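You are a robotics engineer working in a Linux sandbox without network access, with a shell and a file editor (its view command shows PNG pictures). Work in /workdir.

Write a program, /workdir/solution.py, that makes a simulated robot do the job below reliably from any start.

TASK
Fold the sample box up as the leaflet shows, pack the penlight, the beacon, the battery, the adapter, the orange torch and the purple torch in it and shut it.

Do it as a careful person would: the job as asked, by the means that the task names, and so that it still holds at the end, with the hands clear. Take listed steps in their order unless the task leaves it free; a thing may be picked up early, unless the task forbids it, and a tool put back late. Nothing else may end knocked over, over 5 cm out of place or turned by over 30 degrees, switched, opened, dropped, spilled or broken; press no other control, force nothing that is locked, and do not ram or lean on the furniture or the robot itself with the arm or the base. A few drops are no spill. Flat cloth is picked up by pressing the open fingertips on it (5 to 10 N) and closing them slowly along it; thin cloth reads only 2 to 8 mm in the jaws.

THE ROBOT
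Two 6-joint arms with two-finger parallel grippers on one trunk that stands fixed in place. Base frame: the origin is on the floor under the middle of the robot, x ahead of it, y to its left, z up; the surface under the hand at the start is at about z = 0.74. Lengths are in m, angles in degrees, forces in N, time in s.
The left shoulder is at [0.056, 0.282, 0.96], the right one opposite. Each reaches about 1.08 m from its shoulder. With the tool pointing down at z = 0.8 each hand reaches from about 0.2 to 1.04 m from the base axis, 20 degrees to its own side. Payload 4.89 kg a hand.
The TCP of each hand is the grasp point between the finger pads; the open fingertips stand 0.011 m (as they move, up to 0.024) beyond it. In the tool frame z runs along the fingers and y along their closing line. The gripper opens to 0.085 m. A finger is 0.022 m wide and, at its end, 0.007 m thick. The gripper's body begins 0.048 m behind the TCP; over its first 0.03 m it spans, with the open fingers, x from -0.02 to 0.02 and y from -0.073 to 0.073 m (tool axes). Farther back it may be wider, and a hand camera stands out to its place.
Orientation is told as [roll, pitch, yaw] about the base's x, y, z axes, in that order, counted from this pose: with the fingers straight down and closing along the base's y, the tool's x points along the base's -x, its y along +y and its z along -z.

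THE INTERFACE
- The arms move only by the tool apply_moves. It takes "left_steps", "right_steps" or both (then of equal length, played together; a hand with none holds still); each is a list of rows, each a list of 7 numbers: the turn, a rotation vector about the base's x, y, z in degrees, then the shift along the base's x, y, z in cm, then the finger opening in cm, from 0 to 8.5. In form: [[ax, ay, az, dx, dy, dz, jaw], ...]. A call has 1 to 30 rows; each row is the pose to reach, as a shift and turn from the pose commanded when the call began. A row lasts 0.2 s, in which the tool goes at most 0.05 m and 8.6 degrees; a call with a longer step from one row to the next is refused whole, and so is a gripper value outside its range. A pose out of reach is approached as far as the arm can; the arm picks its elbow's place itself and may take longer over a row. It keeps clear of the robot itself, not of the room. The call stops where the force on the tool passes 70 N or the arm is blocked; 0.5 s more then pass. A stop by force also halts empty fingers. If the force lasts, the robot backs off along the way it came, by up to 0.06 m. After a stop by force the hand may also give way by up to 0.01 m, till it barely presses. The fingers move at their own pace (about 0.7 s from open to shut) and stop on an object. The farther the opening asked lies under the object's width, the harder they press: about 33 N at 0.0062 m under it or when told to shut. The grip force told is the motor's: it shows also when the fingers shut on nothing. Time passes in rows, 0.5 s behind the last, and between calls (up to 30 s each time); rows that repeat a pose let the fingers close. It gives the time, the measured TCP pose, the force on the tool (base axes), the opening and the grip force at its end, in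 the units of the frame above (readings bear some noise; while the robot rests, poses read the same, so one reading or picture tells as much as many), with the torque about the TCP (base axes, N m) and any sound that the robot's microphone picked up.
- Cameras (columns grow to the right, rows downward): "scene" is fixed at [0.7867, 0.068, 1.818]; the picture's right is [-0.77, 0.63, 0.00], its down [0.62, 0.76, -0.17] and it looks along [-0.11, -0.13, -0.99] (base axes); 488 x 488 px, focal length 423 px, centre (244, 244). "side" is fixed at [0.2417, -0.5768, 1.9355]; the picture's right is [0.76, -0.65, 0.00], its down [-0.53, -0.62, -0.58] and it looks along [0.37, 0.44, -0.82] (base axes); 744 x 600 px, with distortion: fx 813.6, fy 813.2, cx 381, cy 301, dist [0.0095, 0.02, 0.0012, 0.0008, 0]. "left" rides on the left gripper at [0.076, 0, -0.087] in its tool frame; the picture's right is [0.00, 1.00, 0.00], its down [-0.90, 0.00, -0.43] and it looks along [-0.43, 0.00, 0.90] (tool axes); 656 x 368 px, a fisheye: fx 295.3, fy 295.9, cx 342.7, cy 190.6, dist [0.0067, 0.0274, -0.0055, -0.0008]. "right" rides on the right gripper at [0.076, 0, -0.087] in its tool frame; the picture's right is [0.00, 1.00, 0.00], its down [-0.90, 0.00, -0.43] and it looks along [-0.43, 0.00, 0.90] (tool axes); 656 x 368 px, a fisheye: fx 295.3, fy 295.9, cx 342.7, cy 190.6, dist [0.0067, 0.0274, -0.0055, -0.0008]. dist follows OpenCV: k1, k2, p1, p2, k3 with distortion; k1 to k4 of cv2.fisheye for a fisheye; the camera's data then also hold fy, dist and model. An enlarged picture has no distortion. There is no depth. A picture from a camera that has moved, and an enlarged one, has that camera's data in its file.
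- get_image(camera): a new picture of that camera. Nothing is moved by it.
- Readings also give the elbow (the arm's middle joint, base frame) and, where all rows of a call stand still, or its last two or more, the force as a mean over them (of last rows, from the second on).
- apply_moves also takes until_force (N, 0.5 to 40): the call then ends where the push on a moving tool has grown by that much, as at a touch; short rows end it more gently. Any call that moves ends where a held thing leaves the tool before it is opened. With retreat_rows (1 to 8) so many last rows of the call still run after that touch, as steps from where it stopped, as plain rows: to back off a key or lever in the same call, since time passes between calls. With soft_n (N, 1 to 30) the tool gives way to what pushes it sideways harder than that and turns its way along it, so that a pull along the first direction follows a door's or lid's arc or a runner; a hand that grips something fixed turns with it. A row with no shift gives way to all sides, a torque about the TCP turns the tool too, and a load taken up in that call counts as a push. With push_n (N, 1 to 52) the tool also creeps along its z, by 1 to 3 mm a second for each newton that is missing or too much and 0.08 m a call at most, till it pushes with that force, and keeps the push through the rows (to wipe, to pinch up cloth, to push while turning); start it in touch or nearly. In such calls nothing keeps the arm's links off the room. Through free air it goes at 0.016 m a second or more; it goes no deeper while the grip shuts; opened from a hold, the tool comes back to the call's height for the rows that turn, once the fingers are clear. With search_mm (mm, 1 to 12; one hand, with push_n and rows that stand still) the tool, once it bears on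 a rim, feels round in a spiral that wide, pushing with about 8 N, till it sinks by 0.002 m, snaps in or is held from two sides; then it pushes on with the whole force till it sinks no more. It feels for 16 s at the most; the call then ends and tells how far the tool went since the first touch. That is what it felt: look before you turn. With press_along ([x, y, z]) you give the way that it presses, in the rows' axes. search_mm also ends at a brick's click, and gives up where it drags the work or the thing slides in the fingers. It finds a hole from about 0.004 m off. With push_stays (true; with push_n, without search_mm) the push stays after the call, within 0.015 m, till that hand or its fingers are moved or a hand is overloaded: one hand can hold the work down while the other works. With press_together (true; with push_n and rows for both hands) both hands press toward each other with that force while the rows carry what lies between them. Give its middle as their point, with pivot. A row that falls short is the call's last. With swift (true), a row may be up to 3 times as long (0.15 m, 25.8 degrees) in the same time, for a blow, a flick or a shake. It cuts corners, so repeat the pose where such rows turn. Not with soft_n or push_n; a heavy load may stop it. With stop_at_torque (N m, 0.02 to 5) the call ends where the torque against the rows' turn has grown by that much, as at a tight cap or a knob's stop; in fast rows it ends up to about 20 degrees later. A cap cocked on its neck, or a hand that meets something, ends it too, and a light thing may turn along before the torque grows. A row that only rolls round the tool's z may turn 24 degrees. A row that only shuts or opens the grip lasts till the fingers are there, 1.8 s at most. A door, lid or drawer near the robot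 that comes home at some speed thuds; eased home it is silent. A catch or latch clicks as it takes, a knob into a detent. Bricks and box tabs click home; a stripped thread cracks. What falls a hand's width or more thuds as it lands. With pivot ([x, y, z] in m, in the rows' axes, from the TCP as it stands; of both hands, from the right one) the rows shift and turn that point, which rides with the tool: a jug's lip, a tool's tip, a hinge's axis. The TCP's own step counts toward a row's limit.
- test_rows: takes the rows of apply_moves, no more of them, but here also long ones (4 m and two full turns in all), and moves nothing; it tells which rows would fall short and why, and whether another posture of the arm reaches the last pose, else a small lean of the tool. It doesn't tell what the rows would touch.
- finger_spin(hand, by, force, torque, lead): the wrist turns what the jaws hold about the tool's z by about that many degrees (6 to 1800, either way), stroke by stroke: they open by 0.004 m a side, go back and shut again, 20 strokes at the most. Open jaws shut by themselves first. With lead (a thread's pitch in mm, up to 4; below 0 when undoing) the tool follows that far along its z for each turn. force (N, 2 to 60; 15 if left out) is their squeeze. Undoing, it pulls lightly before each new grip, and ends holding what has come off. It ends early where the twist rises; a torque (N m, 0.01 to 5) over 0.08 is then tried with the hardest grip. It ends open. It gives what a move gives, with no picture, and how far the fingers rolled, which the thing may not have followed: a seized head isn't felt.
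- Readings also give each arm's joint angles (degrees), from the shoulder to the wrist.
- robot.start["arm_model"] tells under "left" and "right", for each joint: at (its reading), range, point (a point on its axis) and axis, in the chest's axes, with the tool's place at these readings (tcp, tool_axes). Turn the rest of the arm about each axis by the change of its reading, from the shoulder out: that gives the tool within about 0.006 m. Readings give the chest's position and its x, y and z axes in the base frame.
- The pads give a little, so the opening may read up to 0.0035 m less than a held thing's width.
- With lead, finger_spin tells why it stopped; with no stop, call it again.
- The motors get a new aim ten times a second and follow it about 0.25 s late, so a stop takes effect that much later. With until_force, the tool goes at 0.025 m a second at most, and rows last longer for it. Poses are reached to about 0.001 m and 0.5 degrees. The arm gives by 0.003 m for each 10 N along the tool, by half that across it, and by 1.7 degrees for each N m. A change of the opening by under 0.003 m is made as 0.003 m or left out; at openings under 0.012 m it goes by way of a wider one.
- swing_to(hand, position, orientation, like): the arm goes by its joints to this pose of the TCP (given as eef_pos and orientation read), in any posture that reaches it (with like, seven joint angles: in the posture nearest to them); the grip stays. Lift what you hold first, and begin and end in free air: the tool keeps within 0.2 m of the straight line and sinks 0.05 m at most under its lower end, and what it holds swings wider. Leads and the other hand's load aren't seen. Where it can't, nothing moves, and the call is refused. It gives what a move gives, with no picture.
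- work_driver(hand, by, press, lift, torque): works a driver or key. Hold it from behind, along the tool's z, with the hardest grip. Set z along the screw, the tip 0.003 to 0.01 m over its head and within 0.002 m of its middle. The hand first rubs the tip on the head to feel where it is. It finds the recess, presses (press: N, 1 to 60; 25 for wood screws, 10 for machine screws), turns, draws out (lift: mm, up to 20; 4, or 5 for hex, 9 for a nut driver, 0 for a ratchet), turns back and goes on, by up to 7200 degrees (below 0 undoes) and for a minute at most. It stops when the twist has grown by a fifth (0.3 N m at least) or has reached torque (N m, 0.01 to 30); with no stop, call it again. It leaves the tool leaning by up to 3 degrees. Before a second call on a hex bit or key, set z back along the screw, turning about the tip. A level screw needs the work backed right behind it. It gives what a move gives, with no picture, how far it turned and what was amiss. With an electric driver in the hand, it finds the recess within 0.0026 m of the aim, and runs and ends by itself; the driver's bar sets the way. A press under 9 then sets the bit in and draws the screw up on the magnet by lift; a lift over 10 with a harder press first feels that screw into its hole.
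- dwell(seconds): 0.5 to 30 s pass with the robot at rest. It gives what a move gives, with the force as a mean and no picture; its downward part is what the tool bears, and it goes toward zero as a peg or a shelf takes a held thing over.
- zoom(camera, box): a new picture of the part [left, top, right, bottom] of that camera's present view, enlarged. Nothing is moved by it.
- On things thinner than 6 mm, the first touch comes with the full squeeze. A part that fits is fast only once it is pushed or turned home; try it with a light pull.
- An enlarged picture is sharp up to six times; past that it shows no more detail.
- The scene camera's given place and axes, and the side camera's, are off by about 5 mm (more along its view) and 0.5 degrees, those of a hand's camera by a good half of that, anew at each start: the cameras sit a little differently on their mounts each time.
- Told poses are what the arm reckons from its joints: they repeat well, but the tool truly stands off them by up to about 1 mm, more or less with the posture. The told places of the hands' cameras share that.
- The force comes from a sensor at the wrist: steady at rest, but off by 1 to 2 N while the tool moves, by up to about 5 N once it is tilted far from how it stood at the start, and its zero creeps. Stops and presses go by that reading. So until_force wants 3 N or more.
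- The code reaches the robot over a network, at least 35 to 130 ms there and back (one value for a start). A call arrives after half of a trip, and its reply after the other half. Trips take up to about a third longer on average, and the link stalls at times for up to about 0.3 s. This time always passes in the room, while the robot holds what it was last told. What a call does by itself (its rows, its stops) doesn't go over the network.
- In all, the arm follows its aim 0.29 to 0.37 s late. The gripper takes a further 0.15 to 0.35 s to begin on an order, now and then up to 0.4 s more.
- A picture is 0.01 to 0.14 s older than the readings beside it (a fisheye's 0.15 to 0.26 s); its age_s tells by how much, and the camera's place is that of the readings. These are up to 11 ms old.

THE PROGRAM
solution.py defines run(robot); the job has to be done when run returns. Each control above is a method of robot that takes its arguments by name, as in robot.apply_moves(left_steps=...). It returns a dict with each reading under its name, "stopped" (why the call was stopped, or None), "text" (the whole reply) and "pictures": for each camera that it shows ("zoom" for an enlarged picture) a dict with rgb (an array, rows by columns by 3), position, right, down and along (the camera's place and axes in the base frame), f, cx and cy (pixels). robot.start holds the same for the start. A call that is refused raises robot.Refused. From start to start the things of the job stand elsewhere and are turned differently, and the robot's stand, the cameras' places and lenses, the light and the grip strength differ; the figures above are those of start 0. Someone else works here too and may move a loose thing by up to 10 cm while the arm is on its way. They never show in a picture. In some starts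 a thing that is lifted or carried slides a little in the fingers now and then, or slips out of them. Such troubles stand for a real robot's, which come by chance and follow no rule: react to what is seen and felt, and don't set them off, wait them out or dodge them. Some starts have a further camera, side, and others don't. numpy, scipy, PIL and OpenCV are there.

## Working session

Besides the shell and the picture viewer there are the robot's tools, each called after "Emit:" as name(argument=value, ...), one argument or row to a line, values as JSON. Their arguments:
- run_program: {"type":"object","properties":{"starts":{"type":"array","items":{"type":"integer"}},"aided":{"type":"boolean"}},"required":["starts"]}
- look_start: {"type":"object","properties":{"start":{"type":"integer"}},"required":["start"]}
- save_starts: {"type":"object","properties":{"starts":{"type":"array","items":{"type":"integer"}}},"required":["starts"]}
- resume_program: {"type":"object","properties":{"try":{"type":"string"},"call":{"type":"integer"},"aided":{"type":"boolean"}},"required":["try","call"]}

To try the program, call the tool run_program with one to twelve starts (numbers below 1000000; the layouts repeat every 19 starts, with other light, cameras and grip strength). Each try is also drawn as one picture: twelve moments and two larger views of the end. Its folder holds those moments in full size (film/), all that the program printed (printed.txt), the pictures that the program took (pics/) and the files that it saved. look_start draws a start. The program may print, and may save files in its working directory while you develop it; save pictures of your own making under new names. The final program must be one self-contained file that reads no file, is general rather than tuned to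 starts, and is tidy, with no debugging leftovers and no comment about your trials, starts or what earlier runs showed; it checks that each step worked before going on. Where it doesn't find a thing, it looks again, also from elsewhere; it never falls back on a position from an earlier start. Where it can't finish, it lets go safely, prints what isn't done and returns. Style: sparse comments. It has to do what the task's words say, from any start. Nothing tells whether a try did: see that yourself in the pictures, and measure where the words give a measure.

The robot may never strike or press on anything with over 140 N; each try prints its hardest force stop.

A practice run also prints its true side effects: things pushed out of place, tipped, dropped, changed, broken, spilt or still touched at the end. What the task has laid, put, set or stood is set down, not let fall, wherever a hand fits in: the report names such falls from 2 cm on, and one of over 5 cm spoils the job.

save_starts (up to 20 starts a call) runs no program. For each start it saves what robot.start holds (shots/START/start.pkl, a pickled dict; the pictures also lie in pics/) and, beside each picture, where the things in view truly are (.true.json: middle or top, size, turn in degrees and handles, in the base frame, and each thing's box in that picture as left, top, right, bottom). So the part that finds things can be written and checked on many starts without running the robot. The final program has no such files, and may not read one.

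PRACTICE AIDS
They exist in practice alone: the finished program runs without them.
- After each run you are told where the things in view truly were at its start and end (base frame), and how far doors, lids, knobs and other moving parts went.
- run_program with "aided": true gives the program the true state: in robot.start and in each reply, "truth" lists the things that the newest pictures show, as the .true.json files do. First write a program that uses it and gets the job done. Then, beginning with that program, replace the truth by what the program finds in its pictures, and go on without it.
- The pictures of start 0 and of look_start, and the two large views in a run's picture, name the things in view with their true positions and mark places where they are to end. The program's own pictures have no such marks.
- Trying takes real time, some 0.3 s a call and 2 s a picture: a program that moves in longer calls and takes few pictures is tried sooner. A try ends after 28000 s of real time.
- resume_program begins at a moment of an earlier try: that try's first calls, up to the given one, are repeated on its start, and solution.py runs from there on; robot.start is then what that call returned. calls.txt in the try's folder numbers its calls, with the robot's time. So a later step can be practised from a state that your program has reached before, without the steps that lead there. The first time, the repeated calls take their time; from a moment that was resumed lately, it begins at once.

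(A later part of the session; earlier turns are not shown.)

```bash
sed -n 520,1100p /workdir/solution.py
```

```text
        along = self.rotation[:, 2]
        give = 0.00015 * (self.force + along * (self.force @ along)) * loaded
        self.aim = Pose(self.position - give, self.rotation, self.aim.jaw)

    def steps(self, rows):
        return {self.side + '_steps': [
            [*Rotation.from_matrix(row.rotation @ self.aim.rotation.T).as_rotvec(degrees=True).tolist(),
             *((row.position - self.aim.position) * 100).tolist(), float(row.jaw * 100)] for row in rows]}

    def send(self, rows, **how):
        return self.arrive(rows, self.robot.apply_moves(**self.steps(rows), **how), how)

    def arrive(self, rows, reply, how=()):
        """Take in the reply to these rows; gives why they were cut short, if they were."""
        self.read(reply)
        self.aim, stopped = rows[-1], reply['stopped']
        if not stopped and 'push_n' not in how and np.linalg.norm(self.position - self.aim.position) > 0.015:
            stopped = 'it fell short'
        if stopped or 'push_n' in how:
            self.sync(loaded=not stopped)
        return stopped

    def move(self, *poses, step=0.045, rest=0, **how):
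        """Go through the poses; True if a touch that was asked for ended it."""
        rows = []
        for a, b in zip((self.aim, *poses), poses):
            count = int(max(np.linalg.norm(b.position - a.position) / step, turn_between(a, b) / 8.4)) + 1
            rows += [blend(a, b, (k + 1) / count) for k in range(count)]
        rows += rows[-1:] * rest
        for first in range(0, len(rows), 30):
            batch = rows[first:first + 30]
            stopped = self.send(batch, **how)
            if not stopped:
                continue
            if 'held thing' in stopped:
                reached = np.argmin([np.linalg.norm(row.position - self.position) for row in batch])
                return self.move(*rows[first + reached:], step=step, **how)
            if 'until_force' in how and 'as was asked' in stopped:
                return True
            raise Failed(f'the {self.side} arm stopped: {stopped}')
        return False

    def touch(self, pose, force=4, step=0.004):
        return self.move(pose, step=step, until_force=force)

    def press(self, force, way, *poses, **how):
        self.move(*poses or [self.aim], rest=0 if poses else 4, push_n=force, press_along=way.tolist(), **how)

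    def pin(self, force=None, pull=0):
        """Stay pressing down, and pull sideways with no more than is asked."""
        self.wait(0.5)
        self.pin_force = force or self.pin_force
        eased = self.aim._replace(position=self.aim.position + (self.force + pull) * (0.0006, 0.0004, 0))
        self.press(self.pin_force, -UP, eased, eased, eased, push_stays=True)

    def drag(self, shift, force=4):
        """Draw what the fingertips stand on along with them."""
        self.press(force, -UP)
        self.press(force, -UP, self.aim._replace(position=self.aim.position + shift), step=0.005)

    def withdraw(self, *poses, step=0.015):
        """Move out of a loaded touch into free air."""
        self.move(*poses, step=step, rest=1)
        self.sync()

    def set_jaw(self, jaw):
        self.move(self.aim._replace(jaw=min(jaw, 0.085)), rest=1)

    def wait(self, seconds):
        self.read(self.robot.dwell(seconds=seconds))

    def look(self):
        self.wait(0.5)
        return View(self.robot.get_image(camera=self.side)['pictures'][self.side], self.camera)


def move_together(one, its_rows, other, other_rows):
    reply = one.robot.apply_moves(**one.steps(its_rows), **other.steps(other_rows))
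    stops = one.arrive(its_rows, reply), other.arrive(other_rows, reply)
    if any(stops):
        raise Failed(f'the arms stopped: {stops[0] or stops[1]}')


SIDES, WINGS = ('near side', 'far side'), ('near wing', 'far wing')
EARS = ('near front ear', 'far front ear', 'near back ear', 'far back ear')
LID_UP = {'back': 40, 'lid': 1, 'flap': 46, 'near wing': 93, 'far wing': 93}
SPRUNG_OPEN = {**LID_UP, 'back': 60, 'lid': 55}


class Bench:
    """The two arms, and what is known of the box, the leaflet, the items and the bare table."""

    def __init__(self, robot):
        self.robot, self.arms = robot, [Arm(robot, side) for side in HANDS]
        self.box, self.leaflet, self.items, self.bare = None, None, {}, np.zeros(MAP_SHAPE, bool)

    @property
    def front(self):
        return self.arms[self.box.handed > 0]

    @property
    def back(self):
        return self.arms[self.box.handed < 0]

    def other(self, arm):
        return self.arms[arm is self.arms[0]]

    def at(self, point, tool, jaw=0):
        return tip_pose(self.box.world(point), tool, jaw)

    def offset(self, pose, by):
        return pose._replace(position=pose.position + self.box.axes @ by)

    def expect(self, folds):
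        self.box = self.box.with_folds(folds)

    def way(self, arm):
        """The side of the box, along its y, that this arm works from."""
        return -1 if arm is self.front else 1

    def obstacles(self, box=None):
        return np.vstack([thing.surface() for thing in (box or self.box, self.leaflet) if thing])

    def corners(self, start, end, load):
        """The way from start to end, clear of the leaflet and, with a load, round the raised lid."""
        if not self.leaflet:
            return np.array([start, end])
        ahead, aside = -0.035 - load / 2, Leaflet.HALF + 0.11
        exits = [(ahead, y, 0) for y in (-aside, aside, *self.leaflet.local([start, end])[:, 1])]
        round_lid = [(x, y, 0) for x in (-0.13, 0.13) for y in (0.06, 0.36)]
        nodes = np.vstack([start, end, self.leaflet.world(exits), self.box.world(round_lid)]) * (1, 1, 0)
        lines = np.linspace(nodes[:, None], nodes[None], 30)
        x, y, _ = self.leaflet.local(lines).T
        toll = 1 + 1000 * np.minimum(x - ahead, aside - abs(y)).clip(0)
        if load and self.box.folds['back'] > 15:
            toll += 4 * (abs(self.box.local(lines)[..., :2] - (0, 0.215)) < (0.125, 0.14)).all(-1).T
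        _, before = shortest_path(toll.mean(-1) * cdist(nodes, nodes) + 0.005, indices=1, return_predecessors=True)
        order = [0]
        while order[-1] != 1:
            order.append(before[order[-1]])
        return nodes[order]

    def route(self, arm, goal, load):
        """Poses on the way to the goal, which keep to this arm's side of the other hand."""
        corners = self.corners(arm.aim.position, goal.position, load)
        run = np.r_[0, np.cumsum(np.linalg.norm(np.diff(corners[:, :2], axis=0), axis=1) + 1e-6)]
        count = int(max(run[-1] / 0.035, turn_between(arm.aim, goal) / 8)) + 1
        path, way = [blend(arm.aim, goal, k / count) for k in range(count + 1)], self.way(arm)
        for k, pose in enumerate(path[1:-1], 1):
            pose.position[:2] = [np.interp(run[-1] * k / count, run, corners[:, i]) for i in (0, 1)]
            x, y, _ = (pose.position - self.other(arm).tip) @ self.box.axes
            if abs(x) < 0.125:
                path[k] = self.offset(pose, (0, way * max(0, 0.1 - way * y), 0))
        return path

    def travel(self, arm, goal, load=0):
        """Go up, across and down; load is the half length of what the hand holds."""
        path, obstacles, margin = self.route(arm, goal, load), self.obstacles(), 0.023 if load else 0.015
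        heights = [pose.position[2] + max(overlap(pose, obstacles, 0.025, load) + margin, 0) for pose in path]
        heights = np.maximum(maximum_filter1d(heights, 3), TABLE + 0.075)
        arm.move(*(arm.reachable(raised(pose, height - pose.position[2])) for pose, height in zip(path, heights)), goal)

    def hover(self, arm, point, yaw=0):
        self.travel(arm, arm.reachable(self.at(point, self.box.tool(yaw))))

    def park(self, arm, clear_of=None):
        way = self.way(arm)
        out, height = (0.30, 0.18) if arm is self.front else (0.40, 0.24)
        if clear_of:
            out = max(out, way * self.box.local(clear_of.position)[1] + 0.33)
        if np.linalg.norm(self.box.local(arm.tip) - (-0.02, way * out, height)) > 0.04:
            self.hover(arm, (-0.02, way * out, height))

    def note(self, views):
        """Map the bare table and keep the best sighting of each item in these views."""
        seen = [sight_items(view, self.box) for view in views]
        for name in KINDS:
            sightings = [sighting for found in seen for sighting in found[name]
                         if sighting.doubt < CLEAR_SIGHT or name not in self.items]
            if sightings:
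                self.items[name] = min(sightings, key=lambda sighting: sighting.doubt + 0.004 * sighting.slant)
        for view in views:
            self.bare |= view.plan(view.table, MAP_CORNER, MAP_SHAPE, MAP_CELL, 0) > 0.5

    def locate(self, *arms, unknown=(), or_else=(), slack=0.03):
        """Fit the box to new views, which it gives. Unknown creases may be at any angle; or_else is a second guess."""
        def likeliest(*changes):
            """The box as it is expected, unless one of the changes fits clearly better."""
            return min(box, *map(box.with_folds, changes),
                       key=lambda guess: sum(view.mismatch(guess) for view in views) + 100 * (guess is not box))

        for _ in range(3):
            views, box = [arm.look() for arm in arms], self.box
            box = likeliest(dict(or_else))
            for name in unknown:
                box = likeliest(*({name: angle} for angle in range(-40 * (name in EARS), 101, 10)))
            loose = [name for name, angle in box.folds.items() if angle not in (0, 90) or name in unknown]
            box = (fit_box(views, box, loose, slack=slack)
                   or fit_box(views, search_box(views, box.folds, box.pose[2] + np.arange(-45, 46, 3)), loose))
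            if box:
                self.box = box
                return views
            for arm in arms:
                arm.move(arm.reachable(raised(arm.aim, 0.05)))
        raise Failed('the box is not to be seen')

    def review(self, unknown=(), or_else=()):
        """Look the box and the items over from both sides."""
        for arm in self.arms:
            self.park(arm)
        self.note(self.locate(*self.arms, unknown=unknown, or_else=or_else))

    def hold(self, arm, y, force):
        """Pin the box to the table at y, while the other hand checks the place. At a raised lid, this rocks it over."""
        way, helper = self.way(arm), self.other(arm)
        for _ in range(3):
            tool = self.box.tool(-90 * way, lean_y=26 * way)
            rise = max(0, y + PAD - WALL_Y) * np.tan(np.radians(self.box.folds['back']))
            self.travel(arm, self.at((0, y, 0.018 + rise), tool, 0.03))
            if rise > 0.02:
                self.expect(self.box.rocked())
            if arm.touch(self.at((0, y, -0.004), tool, 0.03)):
                arm.press(force, -UP)
                arm.pin(force)
            self.hover(helper, (0.02, y - 0.13 * way, 0.14))
            self.locate(helper)
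            if np.linalg.norm(self.box.local(arm.tip) - (0, y, 0.005)) < 0.009:
                return
            self.let_go(arm)
        raise Failed('the box could not be held down')

    def let_go(self, arm):
        arm.withdraw(raised(arm.aim, 0.07), step=0.02)


def find_blank(bench):
    """Find the blank, then view it from several sides to learn how the cameras sit."""
    views = [View(bench.robot.start['pictures'][arm.side], arm.camera) for arm in bench.arms]
    for x, y in ((0.6, 0.3), (0.72, 0.2), (0.5, 0.2), (0.6, 0.4)):
        bench.box = fit_box(views, search_box(views, {}, range(-180, 180, 3)), calibrate=True)
        if bench.box:
            for arm in bench.arms:
                bench.park(arm)
                views.append(arm.look())
            for arm, point, yaw in ((bench.front, (0.02, -0.02, 0.14), 0), (bench.front, (0, -0.12, 0.15), 90),
                                    (bench.back, (0, 0.27, 0.15), -90), (bench.back, (0.02, 0.18, 0.14), 0)):
                bench.hover(arm, point, yaw)
                views.append(arm.look())
            bench.box = fit_box(views, bench.box, calibrate=True)
        if bench.box:
            bench.note(views)
            bench.leaflet = search_leaflet(bench.bare, bench.box)
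            return
        for arm in bench.arms:
            arm.move(Pose(vec(x, y * arm.outward, TABLE + 0.3), FINGERS_DOWN, 0))
        views = [arm.look() for arm in bench.arms]
    raise Failed('the blank is not to be seen')


Load = namedtuple('Load', 'name grasp')


def nearest_item(bench, name, pose):
    """The gap between the fingertips and the nearest other item, and that item."""
    fingers = hand_points(pose, 0)[:15, :2]
    return min([(cdist(fingers, spine(other, sighting)).min() - KINDS[other].patch[1] / 2, other)
                for other, sighting in bench.items.items() if other != name], default=(1, None))


def grasp_pose(bench, name, sighting, box=None):
    """The arm that takes an item, and its open hand round it, as clear of the box and other items as may be."""
    kind, centre, axis = KINDS[name], sighting.centre, sighting.axis
    point = vec(*centre + axis * TORCH_HEAD * ('torch' in name), TABLE + 0.025)
    arm = max(bench.arms, key=lambda arm: arm.spare_reach(Pose(point, FINGERS_DOWN, 0)))
    own = np.degrees(np.arctan2(axis[1], axis[0]))
    yaws = np.arange(-90, 91, 15) if name == 'beacon' else [(own + 90 + 25 * arm.outward) % 180 - 90 - 25 * arm.outward]
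    obstacles, poses = bench.obstacles(box), []
    for spare in (0.024, 0.012):
        for yaw in sorted(yaws, key=abs):
            pose = arm.reachable(Pose(point, turn(UP, yaw) @ FINGERS_DOWN, kind.width + spare))
            lowest = min(hand_points(pose._replace(jaw=jaw), 0)[:, 2].min() for jaw in (pose.jaw, kind.width))
            poses.append(raised(pose, TABLE + 0.0035 - lowest))
            if overlap(poses[-1], obstacles, 0.03) < 0 and nearest_item(bench, name, poses[-1])[0] > 0.008:
                return arm, poses[-1]
    return arm, min(poses, key=lambda pose: max(overlap(pose, obstacles, 0.006), 0)
                    - min(nearest_item(bench, name, pose)[0], 0.008))


def grasp_flaws(bench, name, sighting, margin):
    """By how much the hand would meet the box, and by how much one finger of a leaning hand would miss the item."""
    kind, (_, pose) = KINDS[name], grasp_pose(bench, name, sighting)
    upper = pose.position[2] + abs(pose.rotation[2]) @ (0, kind.width / 2, -finger_reach(kind.width))
    return overlap(pose, bench.box.surface(), margin) - 0.003, upper - (TABLE + kind.height - 0.004)


def view_under_lid(bench, x):
    return bench.back, bench.at((x, 0.42, 0.15), bench.box.tool(), 0.085)


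def close_view(bench, name, sighting):
    """The arm that takes a close look at an item, and its pose for that."""
    x, y, _ = bench.box.local((*sighting.centre, TABLE))
    if bench.box.folds['back'] > 15 and abs(x) < 0.13 and LID_Y < y < 0.3:
        return view_under_lid(bench, x)
    arm, pose = grasp_pose(bench, name, sighting)
    pose = pose._replace(position=vec(*sighting.centre, TABLE + 0.15))
    return arm, raised(pose, max(overlap(pose, bench.obstacles(), 0.025) + 0.015, 0))


def find_item(bench, name):
    """Look until the item has been seen from close by. One that has tumbled shows another size."""
    lookouts = [(arm, Pose(vec(x, y * arm.outward, TABLE + 0.3), FINGERS_DOWN, 0.085))
                for x in (0.56, 0.74) for y in (0.4, 0.1) for arm in bench.arms] + [view_under_lid(bench, 0)]
    known, doubtful = bench.items.pop(name, None), []
    last = known.centre if known else bench.box.pose[:2]
    for _ in range(20):
        if not known and not lookouts:
            break
        arm, pose = close_view(bench, name, known) if known else lookouts.pop(0)
        bench.park(bench.other(arm), pose)
        bench.travel(arm, arm.reachable(pose))
        seen = sight_items(arm.look(), bench.box)
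        bench.items.update({other: sighting for other in seen.keys() - {name} for sighting in seen[other]
                            if sighting.doubt < 0.003 and sighting.slant < 0.8})
        best = min((sighting for sighting in seen[name]
                    if all(np.linalg.norm(sighting.centre - other.centre) > 0.02 for other in doubtful)),
                   key=lambda sighting: sighting.doubt, default=None)
        if best and known and np.linalg.norm(best.centre - known.centre) < 0.025:
            if best.doubt < CLEAR_SIGHT:
                bench.items[name] = best
                return best
            doubtful.append(best)
            best = None
        known = best
    best = min(doubtful, key=lambda sighting: np.linalg.norm(sighting.centre - last), default=None)
    if best is None or np.linalg.norm(best.centre - last) > 0.35:
        raise Failed(f'the {name} is not to be seen')
    bench.items[name] = best
    return best


def holds(arm):
    """Whether the item that was picked up is still in the jaws."""
    if arm.load and not 0.012 < arm.opening < KINDS[arm.load.name].width + 0.012:
        arm.load = None
    return arm.load is not None


def pick_up(bench, name, rearrange=True):
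    """Gives the arm that holds the item and its pose at the grasp."""
    for _ in range(5):
        sighting = find_item(bench, name)
        flaws = grasp_flaws(bench, name, sighting, 0.008)
        if max(flaws) > 0 and not in_box(bench, name) and pull_clear(bench, name, at_box=flaws[0] > 0):
            continue
        arm, pose = grasp_pose(bench, name, sighting)
        gap, neighbour = nearest_item(bench, name, pose)
        if rearrange and gap < 0.002 and not in_box(bench, neighbour) and relocate(bench, neighbour):
            rearrange = False
            continue
        bench.park(bench.other(arm), pose)
        bench.travel(arm, arm.reachable(raised(pose, 0.03)))
        if not arm.touch(pose, 6) or arm.position[2] < pose.position[2] + 0.005:
            arm.set_jaw(0)
            arm.load = Load(name, arm.aim)
            if holds(arm):
                return arm, arm.aim
            arm.set_jaw(pose.jaw)
        arm.withdraw(arm.reachable(raised(arm.aim, 0.05)))
    raise Failed(f'the {name} could not be picked up')


def in_box(bench, name):
    return max(abs(bench.box.local((*bench.items[name].centre, TABLE)))) < SIDE_X


def set_down(arm, pose, leeway):
    """Lower the held item till it bears and let it go; it is kept if it bears too high. True if it is down."""
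    for force in (4, 10):
        if holds(arm) and arm.position[2] > pose.position[2] + 0.004:
            arm.touch(raised(pose, -0.001), force)
    down = holds(arm) and arm.position[2] < pose.position[2] + leeway
    if down:
        arm.set_jaw(arm.opening + 0.009)
        arm.load = None
    arm.withdraw(arm.reachable(raised(arm.aim, 0.06)), step=0.025)
    return down


def carried(grasp, start, end, degrees):
    """The hand's pose once it has taken an item's centre from start to end and turned it."""
    spin = turn(UP, degrees)
    return Pose((*end, 0) + spin @ (grasp.position - (*start, 0)), spin @ grasp.rotation, 0)


def carry(bench, arm, pose):
    """Bring the held item to this pose; True if it is still held there."""
    if holds(arm):
        bench.park(bench.other(arm), pose)
        bench.travel(arm, arm.reachable(pose), KINDS[arm.load.name].patch[0] / 2)
    return holds(arm)


def put_back(bench, arm):
    if holds(arm) and carry(bench, arm, raised(arm.load.grasp, 0.03)):
        set_down(arm, arm.load.grasp, leeway=np.inf)


def relocate(bench, name, shift=np.zeros(2)):
    """Move an item to where it is out of the way; False if there is no such place."""
    if not free_place(bench, name, shift):
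        return False
    arm, grasp = pick_up(bench, name, rearrange=False)
    place, degrees = free_place(bench, name, shift) or (bench.items[name], 0)
    goal = carried(grasp, bench.items[name].centre, place.centre, degrees)
    if carry(bench, arm, raised(goal, 0.03)) and set_down(arm, goal, 0.012):
        bench.items[name] = place
    put_back(bench, arm)
    return True


def plan_pull(bench, name):
    """The shortest shift along a free way that lets an item be gripped well; zero if none helps."""
    now, space = bench.items[name], free_space(bench, name)

    def clearance(shift):
        return min(space[to_cells(spine(name, now) + shift * share)].min() for share in (0.25, 0.5, 0.75, 1))

    def cost(shift):
        flaws = grasp_flaws(bench, name, now._replace(centre=now.centre + shift), 0.03)
        return max(*flaws, -0.004) + 0.01 * np.linalg.norm(shift)

    needed = min(clearance(0), KINDS[name].patch[1] / 2 + 0.006)
    shifts = [far * vec(*cos_sin(bearing)) for far in (0, 0.04, 0.07, 0.1, 0.13) for bearing in range(0, 360, 20)]
    return min((shift for shift in shifts if clearance(shift) >= needed), key=cost)


def pull_clear(bench, name, at_box):
    """Drag an item to where it can be gripped, under the shut fingertips of a leaning hand."""
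    now, shift = bench.items[name], plan_pull(bench, name)
    if not shift.any():
        return False
    x, y, _ = bench.box.local((*now.centre, TABLE))
    arm, lean = grasp_pose(bench, name, now)[0], 0
    if at_box and y > LID_Y:
        arm, lean, y = bench.back, 58, y - 0.008
    elif at_box:
        arm, lean, y = bench.front, -25, y + 0.008
        x = np.copysign(max(abs(x), 0.106), x) if y > -WALL_Y else x
    top = arm.reachable(bench.at((x, y, KINDS[name].height + 0.016), bench.box.tool(lean_y=lean)))
    bench.park(bench.other(arm), top)
    bench.travel(arm, backed_off(top, 0.2 if at_box else 0.03))
    start = arm.aim
    blocked, unloaded = arm.touch(top, 8), arm.force[2]
    if not blocked and arm.touch(raised(top, -0.024)):
        arm.drag((*shift, 0), max(1, unloaded + 4))
        bench.items[name] = now._replace(centre=now.centre + shift)
    arm.withdraw(backed_off(arm.aim, 0.03), start, step=0.025)
    return True


def in_reach(bench, box, margin):
    spots = ((bench.front, 0.152, -0.005, 0.06), (bench.front, 0.135, -0.12, 0.07), (bench.back, 0.135, 0.11, 0.07),
             (bench.back, 0.138, 0.215, 0.06), (bench.back, 0.01, -0.053, 0.09), (bench.back, 0.047, -0.016, 0.09))
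    return all(arm.spare_reach(tip_pose(box.world(spot), box.tool())) > margin for arm, *spot in spots)


def plan_slide(bench):
    """The least shift that brings all work on the blank into reach and keeps its base on the table."""
    if in_reach(bench, bench.box, 0.006):
        return np.zeros(2)
    edge = MAP_CORNER[0] + MAP_CELL * np.argmax(bench.bare.sum(1) > 50)
    footing = [(-SIDE_X, -WALL_Y, 0), (-SIDE_X, WALL_Y, 0), (-0.03, 0.25, 0)]
    for shift in sorted(np.mgrid[-0.2:0.001:0.01, -0.2:0.201:0.01].reshape(2, -1).T, key=np.linalg.norm):
        box = bench.box.shifted(shift)
        if box.world(footing)[:, 0].min() > edge + 0.005 and in_reach(bench, box, 0.016):
            return shift
    raise Failed('the blank lies out of reach')


def room_map(free):
    return cv2.distanceTransform(free.astype(np.uint8), cv2.DIST_L2, 5) * MAP_CELL


def room_to_work(box, shift):
    """A map of the distance from where the blank lies and will slide, and where fingers will stand beside it."""
    spots = [(-0.008, 0.008, -0.225, -0.19), (-0.008, 0.008, 0.35, 0.385)]
    spots += [(s * a, s * b, c, d) for s in (-1, 1) for a, b, c, d in ((0.13, 0.165, -0.07, 0.003),
                                                                       (0.12, 0.152, 0.207, 0.283))]
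    shapes = [box.shifted(shift).world([(a, c, 0), (b, c, 0), (b, d, 0), (a, d, 0)]) for a, b, c, d in spots]
    for share in np.linspace(0, 1, 8):
        shapes += box.shifted(shift * share).polygons()
    return room_map(~cover(shapes))


def well_placed(bench, name, sighting, shift, room, margin):
    """Out of the way of the folding, and to be picked up with an upright hand once the lid is up."""
    if room[to_cells(spine(name, sighting))].min() < KINDS[name].patch[1] / 2 + margin:
        return False
    box = bench.box.shifted(shift).with_folds(LID_UP)
    arm, pose = grasp_pose(bench, name, sighting, box)
    return (arm.spare_reach(pose._replace(rotation=FINGERS_DOWN)) > 2 * margin - 0.033
            and overlap(pose, bench.obstacles(box), margin + 0.01) < 0)


def free_space(bench, name):
    """A map of the distance from all that this item could meet on the table."""
    panels = bench.box.polygons()
    free = (bench.bare | cover(panels)).astype(np.uint8)
    for other in sorted(bench.items, key=lambda other: other != name):
        line = np.c_[to_cells(spine(other, bench.items[other]))[::-1]]
        thickness = 13 if other == name else int(KINDS[other].width / MAP_CELL)
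        cv2.polylines(free, [line], False, int(other == name), thickness)
    return room_map(free & ~cover(panel for panel in panels if panel[:, 2].min() < TABLE + 0.02))


def free_place(bench, name, shift):
    """A place for the item on the bare table, near to where it lies and with room all round, and the turn to it."""
    now, space, room = bench.items[name], free_space(bench, name), room_to_work(bench.box, shift)
    (arm, grasp), options = grasp_pose(bench, name, now), []
    for degrees in (0, -45, 45, -90, 90):
        axis = turn(UP, degrees)[:2, :2] @ now.axis
        for spot in np.argwhere(np.minimum(space, room)[::3, ::3] > 0.025) * 3 * MAP_CELL + MAP_CORNER:
            place = now._replace(centre=spot, axis=axis)
            clearance = space[to_cells(spine(name, place))].min() - KINDS[name].patch[1] / 2
            if clearance > 0.022:
                cost = np.linalg.norm(spot - now.centre) + abs(degrees) / 900 - 8 * min(clearance, 0.04)
                options.append((cost, degrees, place))
    options.sort(key=lambda option: option[0])
    for margin in (0.018, 0.011):
        for _, degrees, place in options:
            goal = carried(grasp, now.centre, place.centre, degrees)
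            if (arm.spare_reach(goal) > 0.02 and abs(attitude(goal)[2]) < 2.2
                    and well_placed(bench, name, place, shift, room, margin)):
                return place, degrees
    return None


def slide_blank(bench, shift):
    """Drag the blank under two fingertips that stand abreast."""
    arm, heading = bench.front, np.degrees(np.arctan2(shift[1], shift[0]))
    tool = turn(UP, (heading + 90) % 180 - 90) @ FINGERS_DOWN
    bench.park(bench.back)
    bench.travel(arm, arm.reachable(bench.at((0, 0.06, 0.018), tool, 0.05)))
    arm.touch(raised(arm.aim, -0.022))
    arm.drag((*shift * 1.1, 0), 15)
    bench.let_go(arm)
    bench.box = bench.box.shifted(shift)


def make_room(bench):
    """Slide the blank into reach, and move the items that would be in the way or out of reach."""
    for name in KINDS:
        if name not in bench.items:
            find_item(bench, name)
    for _ in range(12):
        shift = plan_slide(bench)
        room = room_to_work(bench.box, shift)
        awkward = [name for name, sighting in bench.items.items()
                   if not well_placed(bench, name, sighting, shift, room, 0.008)]
        if not any(relocate(bench, name, shift) for name in awkward):
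            if not shift.any():
                return
            slide_blank(bench, shift)
        bench.review()
    raise Failed('there is no room to fold the blank')


FLOOR_CELL = 0.0015
FLOOR = np.moveaxis(np.mgrid[-56:57, -56:57, 2:3][..., 0], 0, -1) * FLOOR_CELL


def survey_box(bench, arm):
    """name -> the spots that an item covers in the box, and a map of what is taken of its floor."""
    bench.park(bench.other(arm))
    taken, seen, votes = np.ones(FLOOR.shape[:2], bool), set(), dict.fromkeys(KINDS, 0)
    for x, y in ((0.012, -0.03), (0.08, 0.02)):
        bench.hover(arm, (x, y, 0.16))
        view, = bench.locate(arm)
        floor = bench.box.world(FLOOR)
        taken &= view.sample(view.card, view.project(floor)) < 0.5
```

```bash
sed -n 1100,1611p /workdir/solution.py
```

```text
        taken &= view.sample(view.card, view.project(floor)) < 0.5
        pixels = view.project(floor + UP * 0.012)
        shown = view.sample(np.ones(view.size), pixels)
        for name, mask in item_masks(view.sample(view.colour, pixels)).items():
            votes[name] += 2 * mask - shown
            if mask.sum() * FLOOR_CELL ** 2 > 0.3 * np.prod(KINDS[name].patch):
                seen.add(name)
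    return {name: FLOOR[cv2.medianBlur(votes[name], 5) > 0.5, :2] for name in KINDS if name in seen}, taken


def footprint(name, x, y, yaw):
    """The floor cells that an item and the opened fingers round it need."""
    kind = KINDS[name]
    along, across = np.moveaxis(abs((FLOOR - (x, y, 0)) @ turn(UP, yaw)), -1, 0)[:2]
    if name == 'beacon':
        body = np.hypot(along, across) < kind.width / 2 + 0.002
    else:
        body = (along < kind.patch[0] / 2 + 0.002) & (across < kind.patch[1] / 2 + 0.002)
    prongs = (name == 'adapter') & (along < 0.038) & (across < 0.009)
    fingers = (abs(along - TORCH_HEAD * ('torch' in name)) < PAD) & (across < kind.width / 2 + 0.011)
    return (body | prongs | fingers).astype(np.float32)


def choose_slot(name, taken, later):
    """The item's own slot or, where something lies there, the nearest one that leaves room for the later items."""
    kind, options = KINDS[name], []
    claims = taken + 0.2 * sum(footprint(other, *KINDS[other].slot) for other in later)
    detour = np.linalg.norm(FLOOR[..., :2] - kind.slot[:2], axis=-1)
    for yaw in (0, 90):
        along, across = np.moveaxis(abs(FLOOR @ turn(UP, yaw)), -1, 0)[:2]
        fits = (along < 0.076 - kind.patch[0] / 2 - 0.016 * (name == 'adapter')) & (across < 0.055 - kind.width / 2)
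        fits |= (detour < 0.003) & (yaw == kind.slot[2])
        clash = cv2.filter2D(claims.astype(np.float32), -1, footprint(name, 0, 0, yaw), borderType=cv2.BORDER_CONSTANT)
        change = 2500 * np.minimum(detour, 0.02) + 200 * detour + 20 * (yaw != kind.slot[2])
        cost = np.where(fits, clash + change, np.inf)
        options.append((cost.min(), *FLOOR.reshape(-1, 3)[cost.argmin(), :2], yaw))
    return min(options)[1:]


def put_in_box(bench, name, slot, leeway):
    """Gives the arm that carried the item and whether it was set down. If it is still held, it is put back."""
    kind, (x, y, yaw) = KINDS[name], slot
    arm, grasp = pick_up(bench, name)
    offset = vec(*bench.items[name].centre, TABLE + kind.height / 2) - grasp.position
    ahead, _, below = offset @ grasp.rotation

    def goal():
        tool = bench.box.tool(-yaw * bench.way(arm))
        return Pose(bench.box.world((x, y, CARD + kind.height / 2 + below)) - tool[:, 0] * ahead, tool, 0)

    if carry(bench, arm, raised(goal(), 0.08)):
        bench.locate(*bench.arms)
        if carry(bench, arm, raised(goal(), 0.03)) and set_down(arm, goal(), leeway):
            bench.items[name] = bench.items[name]._replace(centre=goal().position[:2])
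            return arm, True
        put_back(bench, arm)
    return arm, False


def astray(spots, slot):
    """Whether an item lies well off its slot, or where a wing or the flap comes down."""
    return np.linalg.norm(spots.mean(0) - slot[:2]) > 0.016 or max(*abs(spots[:, 0]), *-spots[:, 1]) > 0.077


def drag_home(bench, arm, centre, slot):
    """Drag an item in the box to its slot, under the shut fingertips."""
    top = arm.reachable(bench.at((*np.clip(centre, -0.067, 0.067), 0.085), bench.box.tool()))
    bench.travel(arm, top)
    if arm.touch(raised(top, -0.073)):
        arm.drag(bench.box.axes @ (0.9 * slot[0] - centre[0], slot[1] - centre[1], 0))
    bench.let_go(arm)


def pack(bench):
    """Set the items into their slots one by one; what slips and falls into the box is dragged there."""
    arm, tries, drags = bench.front, Counter(), Counter()
    slots, settled = {name: kind.slot for name, kind in KINDS.items()}, dict.fromkeys(KINDS, True)
    while True:
        packed, taken = survey_box(bench, arm)
        missing = [name for name in KINDS if name not in packed]
        strays = [name for name, spots in packed.items()
                  if len(spots) and drags[name] < 3 and (not settled[name] or astray(spots, slots[name]))]
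        if strays:
            name = strays[0]
            drag_home(bench, arm, packed[name].mean(0), slots[name])
            drags[name] += 1
            settled[name] = True
        elif missing:
            name, *later = missing
            tries[name] += 1
            if tries[name] > 5:
                raise Failed(f'the {name} would not go into the box')
            slots[name] = choose_slot(name, taken, later)
            leeway = 0.012 if tries[name] < 3 else WALL - CARD - KINDS[name].height
            arm, settled[name] = put_in_box(bench, name, slots[name], leeway)
        else:
            return


def ray(out, degrees):
    c, s = cos_sin(degrees)
    return vec(*out, 0) * c + UP * s


class Edge:
    """A flat panel's free edge, worked on with the side of the shut fingertips."""

    def __init__(self, bench, arm, name, length, yaw=0):
        _, crease, self.out, _ = PANELS[name]
        self.bench, self.arm, self.length = bench, arm, length
        self.crease, self.tool = vec(*crease, CARD / 2), bench.box.tool(yaw)

    def at(self, out, up, y=0):
        """The fingers' inner corner this far out from the crease and above it."""
        return self.bench.at(self.crease + vec(*self.out, 0) * (out + PAD) + (0, y, up), self.tool)

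    def polar(self):
        spoke = self.bench.box.local(self.arm.tip) - self.crease
        out = spoke[:2] @ self.out - PAD
        return np.hypot(out, spoke[2]), np.degrees(np.arctan2(spoke[2], out))

    def peel(self, y, force, goals=(14, 33, 50)):
        """Press the edge towards its crease, so that friction lifts it."""
        arm, axes = self.arm, self.bench.box.axes
        self.bench.other(arm).pin(pull=0.3 * force * axes @ ray(self.out, 0))
        for gap in (0.004, 0.009):
            above, near, below, level = (self.at(self.length + gap, up, y) for up in (0.035, 0.008, -0.005, -0.001))
            self.bench.travel(arm, above)
            if not arm.touch(near, 6) and not arm.touch(below, 3, step=0.002):
                arm.move(level)
            if arm.tip[2] < TABLE + 0.0022:
                break
        if arm.tip[2] > TABLE + 0.008:
            raise Failed('something lies in the way of the fingers')
        if not arm.touch(self.bench.offset(arm.aim, -(gap + 0.011) * ray(self.out, 0)), 5, step=0.002):
            return
        # pulling towards the robot makes the fingertips rise, so that pull is aimed downwards
        for level in sorted({min(8, force), force}):
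            arm.press(level, axes @ -ray(self.out, 18 * (self.out[0] > 0)))
        off = self.polar()[0] - self.length - 0.001
        if abs(off) < 0.008:
            self.bench.box = self.bench.box.shifted(off * axes[:2, :2] @ self.out)
        radius, angle = self.polar()
        for goal in goals:
            turns = np.linspace(angle, goal, int(np.radians(abs(goal - angle)) * radius / 0.004) + 2)[1:]
            arc = [self.bench.offset(arm.aim, (ray(self.out, a) - ray(self.out, angle)) * radius) for a in turns]
            arm.press(force, axes @ -ray(self.out, (angle + goal) / 2), *arc)
            radius, angle = self.polar()
            if radius < 0.8 * self.length:
                break

    def against(self, angle, y):
        """The fingers against the panel's outer face when it stands at this angle."""
        c, s = cos_sin(angle)
        if angle <= 90:
            return self.at(self.length * c + CARD / 2 * s, min(0.68 * self.length, self.length * s - 0.012), y)
        up = min(0.68 * self.length, 0.8 * self.length * s - CARD / 2 * c)
        return self.at((up + CARD / 2 * c) * c / s + CARD / 2 * s, up, y)

    def fold(self, peel_y, push_y, top, seconds, flat):
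        """Lift the panel if it lies flat, then push it over to top; it springs back about half way."""
        arm, outside = self.arm, self.length + 0.007
        if flat:
            self.peel(peel_y, 21)
            arm.withdraw(self.at(outside + 0.002, 0.7 * self.length, peel_y), self.at(outside, 0.012, push_y),
                         self.at(outside - 0.002, 0.004, push_y), step=0.012)
        else:
            self.bench.travel(arm, self.at(outside, 0.004, push_y))
        arm.move(*(self.against(angle, push_y) for angle in (*range(28, top, 9), top)), step=0.008, rest=1)
        if seconds:
            arm.wait(seconds)
        clear = self.at(self.length * cos_sin(0.45 * top)[0], 0.68 * self.length, push_y)
        arm.move(*(self.against(angle, push_y) for angle in range(top - 10, 90, -15)), clear, step=0.012)
        arm.withdraw(raised(clear, 0.04), step=0.03)


def fold_panels(bench, arm, plans, lookout):
    """Fold each panel till it is seen to rest at its least angle or more."""
    due = list(plans)
    for attempt in range(4):
        for name in due:
            length, yaw, peel_y, push_y, top, seconds, least = plans[name]
            flat = bench.box.folds[name] < 15
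            Edge(bench, arm, name, length, yaw).fold(peel_y, push_y, top + 3 * attempt * (not flat), seconds, flat)
            bench.expect({name: least + 6})
            if name in SIDES:
                bench.expect({name.replace('side', ear): -38 for ear in ('front ear', 'back ear')})
        bench.hover(arm, *lookout)
        bench.locate(arm, unknown=due, slack=0.001)
        due = [name for name in due if bench.box.folds[name] < plans[name][-1]]
        if not due:
            return
    raise Failed(' and '.join(due) + ' would not stay folded')


def fold_sides(bench):
    bench.hold(bench.back, 0.008, 42)
    plans = {name: (WALL, 0, -0.005, -0.062, 167, 10, 89) for name in SIDES}
    fold_panels(bench, bench.front, plans, ((0, -0.1, 0.13), 90))
    bench.let_go(bench.back)


def fold_ear(bench, arm, name, top):
    """The fingers start low and flat against the ear: a push higher up wedges its tip on the flat wall."""
    side, crease, out, _ = PANELS[name]
    across = PANELS[side][2]
    upright, inward = ray(across, bench.box.folds[side]), ray(across, bench.box.folds[side] + 90)
    foot = vec(SIDE_X * across[0], crease[1], CARD / 2)

    def against(angle, gap=0):
        c, s = cos_sin(angle)
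        yaw = np.interp(angle, (0, 45, 100), (0, 45, 0))
        normal = (vec(*out, 0) * s - inward * c) * (1, 1, 0)
        normal *= (CARD / 2 + gap + np.abs(cos_sin(angle - yaw)) @ (PAD, 0.008)) / np.linalg.norm(normal)
        hinge = foot + upright * np.interp(angle, (30, 55), (0.011, 0.02))
        point = hinge + (vec(*out, 0) * c + inward * s) * 0.038 + normal
        return bench.at(point, bench.box.tool(yaw * across[0] * out[1]))

    first = min(bench.box.folds[name], 0.5 * top)
    bench.travel(arm, against(first, 0.014))
    caught = arm.move(*map(against, np.linspace(first, top, 14)), step=0.012, rest=1, until_force=12)
    if not caught:
        arm.wait(10)
        arm.move(*map(against, np.linspace(top, 70, 6)), step=0.015)
    arm.withdraw(raised(arm.aim, 0.06), step=0.025)
    bench.expect({name: 0 if caught else 0.59 * top})


def fold_ears(bench):
    for arm, ear, top in ((bench.front, 'front ear', 151), (bench.back, 'back ear', 160)):
        holder, way, due = bench.other(arm), bench.way(arm), ['near ' + ear, 'far ' + ear]
        bench.park(arm)
        bench.hold(holder, -0.02 * way, 30)
        for _ in range(4):
            for name in due:
                fold_ear(bench, arm, name, top)
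            bench.hover(arm, (0, 0.1 * way, 0.13), -90 * way)
            bench.locate(arm, unknown=due)
            due = [name for name in due if bench.box.folds[name] < 55]
            if not due:
                break
        else:
            raise Failed(' and '.join(due) + ' would not stay folded')
        bench.let_go(holder)
    bench.park(bench.front)


def roll_front_wall(bench):
    """Raise the front wall, roll the inner wall over the ears and press its tabs into the slots."""
    arm = bench.front
    bench.hold(bench.back, 0.037, 40)
    upright, leaning = bench.box.tool(90), bench.box.tool(90, lean_y=9)

    def path(tool, *points):
        return [bench.at((0, y / 1000, z / 1000), tool) for y, z in points]

    if sum(bench.box.folds[name] for name in ('front', 'top', 'inner')) < 10:
        # a hard peel only cocks the edge, as it would go on to crease the inner wall before the wall's top
        Edge(bench, arm, 'top', -FRONT_EDGE - WALL_Y - WALL, 90).peel(0, 18, (14, 31))
        arm.withdraw(*path(upright, (-206, 20), (-214, 14)), step=0.005)
    for attempt in range(3):
        Edge(bench, arm, 'front', -FRONT_EDGE - WALL_Y, 90).peel(0, 6)
        arm.withdraw(*path(upright, (-207, 55), (-212, 30), (-210, 6)), step=0.01)
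        arm.move(*path(upright, (-201, 14), (-181, 44), (-156, 66), (-131, 79), (-111, 83), (-91, 83)), step=0.008)
        arm.move(*path(upright, (-76, 79), (-66, 70), (-58, 60), (-53, 51), (-50, 41), (-51, 30), (-54, 22)),
                 *path(leaning, (-49, 12), (-49, 6.5), (-66, 6.5)), step=0.004)
        for _ in range(2):
            arm.move(*path(leaning, (-66, 6.5), (-80.6 - attempt, 6.5)), step=0.002, rest=2)
            arm.move(*path(leaning, (-60, 6.5)), step=0.006)
        arm.move(*path(leaning, (-60, 70)), *path(upright, (-88, 70), (-88, 60)), step=0.012)
        arm.move(*path(upright, (-88, 44 - attempt)), step=0.002, rest=3)
        arm.withdraw(*path(upright, (-88, 90)))
        if arm.clicks >= 2:
            break
    else:
        raise Failed('the tabs did not click into their slots')
    bench.expect({name: 90 for name in (*SIDES, 'near front ear', 'far front ear', 'front', 'top', 'inner')})
    bench.let_go(bench.back)
    bench.park(bench.back)


def lift_edge(bench):
    """Tilt the flap up a little, as the flat lid offers no other hold."""
    bench.hold(bench.front, 0.2, 42)
    fold_panels(bench, bench.back, {'flap': (FLAP, -90, 0, 0, 66, 0, 25)}, ((0, 0.34, 0.13), -90))
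    bench.let_go(bench.front)


def on_flap(bench, angle, jaw=0):
    """The fingers round the flap, with the back wall and the lid at this angle."""
    flap = angle + np.interp(angle, (0, 35, 72), (64, 48, 38))
    point = vec(0, WALL_Y, CARD / 2) + (WALL + LID) * ray((0, 1), angle) + 0.021 * ray((0, 1), flap)
    return bench.at(point, bench.box.tool(lean_y=90 - flap), jaw)


def take_flap(bench):
    arm, angle = bench.back, bench.box.folds['back']
    astride = bench.offset(on_flap(bench, angle, 0.044), 0.01 * ray((0, 1), angle - 26))
    bench.travel(arm, backed_off(astride, 0.05))
    arm.move(astride, step=0.02)
    arm.move(on_flap(bench, angle, 0.025), on_flap(bench, angle), rest=4)


def swing_lid(bench, start, end):
    angles = np.linspace(start, end, int(abs(end - start) / 4.5) + 2)
    bench.back.move(*(on_flap(bench, angle) for angle in angles), step=0.02)


def leave_flap(bench):
    bench.back.set_jaw(0.05)
    bench.back.move(backed_off(bench.back.aim, 0.05))


def behind_lid(bench, angle, reach=None):
    """The fingers against the lid's outside; the angle is that of the back wall and the lid together."""
    lean = np.interp(angle, (20, 50, 100, 160), (46, 35, 35, 12))
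    reach = np.interp(angle, (100, 140), (0.148, 0.065)) if reach is None else reach
    finger, across = ray((0, 1), 90 - lean), ray((0, 1), -lean)
    lid, normal = ray((0, 1), angle), ray((0, 1), angle - 90)
    hinge = vec(0, WALL_Y, CARD / 2) + WALL * ray((0, 1), min(angle, 90))
    if angle < 90 - lean:
        point = hinge + LID * lid - (LID - reach) * finger + (PAD + CARD / 2) * across
    else:
        point = hinge + reach * lid + normal * (CARD / 2 + PAD * abs(across @ normal))
    return bench.at(point, bench.box.tool(-90, lean_y=lean))


def push_lid(bench, poses):
    bench.travel(bench.back, bench.offset(poses[0], (0, 0.06, 0)))
    bench.back.move(*poses, step=0.02)


def lid_arc(bench, last):
    """The fingers' way from just behind the lid till it stands at this angle."""
    first = bench.box.folds['back'] + bench.box.folds['lid'] - 8
    return [behind_lid(bench, angle) for angle in (*np.arange(first, last - 2, 4.5), last)]


def raise_lid(bench):
    arm = bench.back
    bench.hold(bench.front, -0.02, 25)
    for _ in range(4):
        lifted = bench.box.folds['back'] > 18
        if lifted:
            push_lid(bench, lid_arc(bench, 101))
            arm.wait(6)
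            arm.move(*(behind_lid(bench, angle) for angle in range(95, 29, -5)), step=0.02)
            arm.move(bench.offset(arm.aim, (0, 0.05, 0)))
            bench.expect({'back': LID_UP['back']})
        else:
            # this much lets the lid rest where fingers fit behind it
            take_flap(bench)
            swing_lid(bench, bench.box.folds['back'], 72)
            arm.wait(6)
            swing_lid(bench, 72, 26)
            leave_flap(bench)
            bench.expect({'back': 25})
        bench.park(arm)
        bench.locate(arm, unknown=['back'], slack=0.001)
        if lifted and bench.box.folds['back'] > 32:
            return bench.let_go(bench.front)
    raise Failed('the back wall would not stay up')


def fold_wings(bench):
    """Fold the wings and the flap while the table backs the lid. The flap's spring will hold it shut."""
    bench.hold(bench.front, 0.2, 42)
    plans = {name: (FLAP, 0, 0.215, 0.275, 158, 10, 87) for name in WINGS[::-1]}
    plans['flap'] = (FLAP, -90, 0, 0, 92, 0, 38)
    fold_panels(bench, bench.back, plans, ((0, 0.34, 0.13), -90))


def stand_up(bench):
    """Rock the box back onto its base, by the flap."""
    if bench.box.folds['base']:
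        take_flap(bench)
        bench.let_go(bench.front)
        bench.park(bench.front)
        swing_lid(bench, 0, bench.box.folds['base'] + 6)
        leave_flap(bench)
        bench.expect({**bench.box.rocked(), 'lid': 1})
        bench.review(or_else=bench.box.rocked())
    if bench.box.folds['base']:
        raise Failed('the box would not stand on its base')


def tuck_flap(bench):
    """Lower the lid with one hand while the other steadies the box and turns the flap in."""
    front, back = bench.front, bench.back

    def corner(y, z, lean, side):
        """The front hand leaning outwards with its outer (-1) or inner (1) corner at y, z."""
        c, s = cos_sin(lean)
        return bench.at((0, y - side * PAD * c, z - side * PAD * s), bench.box.tool(90, lean_y=-lean))

    def at_flap(lid, flap, lean):
        """The front hand against the flap's edge, with the flap pointing down by its angle."""
        _, y, z = vec(0, WALL_Y - CARD / 2, RIM) + LID * ray((0, 1), lid) + FLAP * ray((0, -1), -flap)
        under = min(0.027, z - 0.059)
        return corner(y + under * np.tan(np.radians(lean)), z - under, lean, 1)

    def lower(*angles, step):
        back.move(*(behind_lid(bench, angle) for angle in angles), step=step)

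    for y in (-0.089, -0.0915, -0.0865):
        bench.travel(front, corner(y, 0.062, 40, -1))
        front.touch(corner(y, 0.045, 40, -1))
        front.press(15, -UP, push_stays=True)
        if abs(front.position[2] - corner(y, RIM, 40, -1).position[2]) < 0.0025:
            break
        bench.let_go(front)
    else:
        raise Failed('the front wall is not where it was seen')
    if bench.box.folds['lid'] < 30:
        push_lid(bench, lid_arc(bench, 153))
    else:
        # a lid that is bent already would come down on the ears, so the back wall is pushed upright first
        stages = (90, -0.018), (90, -0.006), (135, 0), (150, 0.012), (153, 0.03)
        push_lid(bench, [behind_lid(bench, *stage) for stage in stages])
    front.withdraw(corner(y, 0.062, 40, -1), corner(-0.14, 0.07, 40, -1), corner(-0.13, 0.075, 0, 1))
    lower(158, 162, step=0.008)
    front.move(*(at_flap(159, angle, 0) for angle in (20, 30, 38, 45)), step=0.006)
    # the flap's edge has to slide down the finger as it turns in: that friction keeps the box from sliding
    stages = np.linspace((159, 45, 0, 162), (165, 88, 16, 171), 13)[1:]
    move_together(front, [at_flap(*stage[:3]) for stage in stages],
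                  back, [behind_lid(bench, stage[3]) for stage in stages])
    lower(176, step=0.002)
    front.move(corner(-0.1, 0.062, 16, 1), corner(-0.13, 0.09, 16, 1), step=0.015)
    lower(180, step=0.002)
    front.move(corner(-0.13, 0.11, 16, 1), corner(-0.076, 0.1, 16, -1), corner(-0.076, 0.075, 16, -1), step=0.02)
    front.move(corner(-0.076, RIM, 16, -1), step=0.002, rest=2)
    back.withdraw(raised(back.aim, 0.06))
    front.withdraw(raised(front.aim, 0.06))


def shut(bench):
    for _ in range(3):
        bench.park(bench.back)
        bench.hover(bench.front, (0, -0.1, 0.15), 90)
        bench.locate(*bench.arms)
        tuck_flap(bench)
        bench.expect({name: 90 for name in PANELS if name != 'base'})
        bench.review(('lid', 'back'), or_else=SPRUNG_OPEN)
        if bench.box.folds['lid'] + bench.box.folds['back'] > 176:
            return
    raise Failed('the lid would not stay shut')


# what is done, by which function, and the creases that it leaves at any angle when it is broken off
STEPS = (
    ('finding the blank', find_blank, ()),
    ('making room', make_room, ()),
    ('folding up the sides', fold_sides, SIDES),
    ('folding in the ears', fold_ears, EARS),
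    ('rolling the front wall', roll_front_wall, ('front', 'top', 'inner')),
    ('lifting the edge of the lid', lift_edge, ('flap',)),
    ('raising the back wall and the lid', raise_lid, ('back',)),
    ('folding in the wings and the flap', fold_wings, (*WINGS, 'flap')),
    ('standing the box on its base', stand_up, ()),
    ('packing', pack, ()),
    ('shutting the box', shut, ('back', 'lid')),
)


def succeeds(action, *arguments):
    try:
        action(*arguments)
    except Exception as error:
        print(f'Trouble: {error}')
        return False
    return True


def draw_back(arm):
    arm.wait(0.5)
    arm.sync()
    if arm.aim.jaw == 0 and arm.opening > 0.0015 and not holds(arm):
        arm.set_jaw(arm.opening + 0.012)
    arm.withdraw(arm.reachable(backed_off(arm.aim, 0.07)))


def release(bench):
    """Draw the hands back, the one that pins the box last, and put back what they hold."""
    for arm in sorted(bench.arms, key=lambda arm: arm.force[2]):
        succeeds(draw_back, arm)
    for arm in bench.arms:
        succeeds(put_back, bench, arm)


def start_afresh(bench, creases):
    if bench.leaflet:
        bench.review(creases, or_else=bench.box.rocked())
        if bench.box.folds['back'] + bench.box.folds['base'] < 15:
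            make_room(bench)


def carry_out(bench, step, creases):
    """Do a step, starting it afresh after trouble; True if it got done."""
    for attempt in range(3):
        if (not attempt or succeeds(start_afresh, bench, creases)) and succeeds(step, bench):
            return True
        release(bench)
    return False


def run(robot):
    bench = Bench(robot)
    for index, (_, step, creases) in enumerate(STEPS):
        if not carry_out(bench, step, creases):
            print('Not done:', '; '.join(title for title, *_ in STEPS[index:]))
            return
    print('The box is folded, packed and shut.')
```

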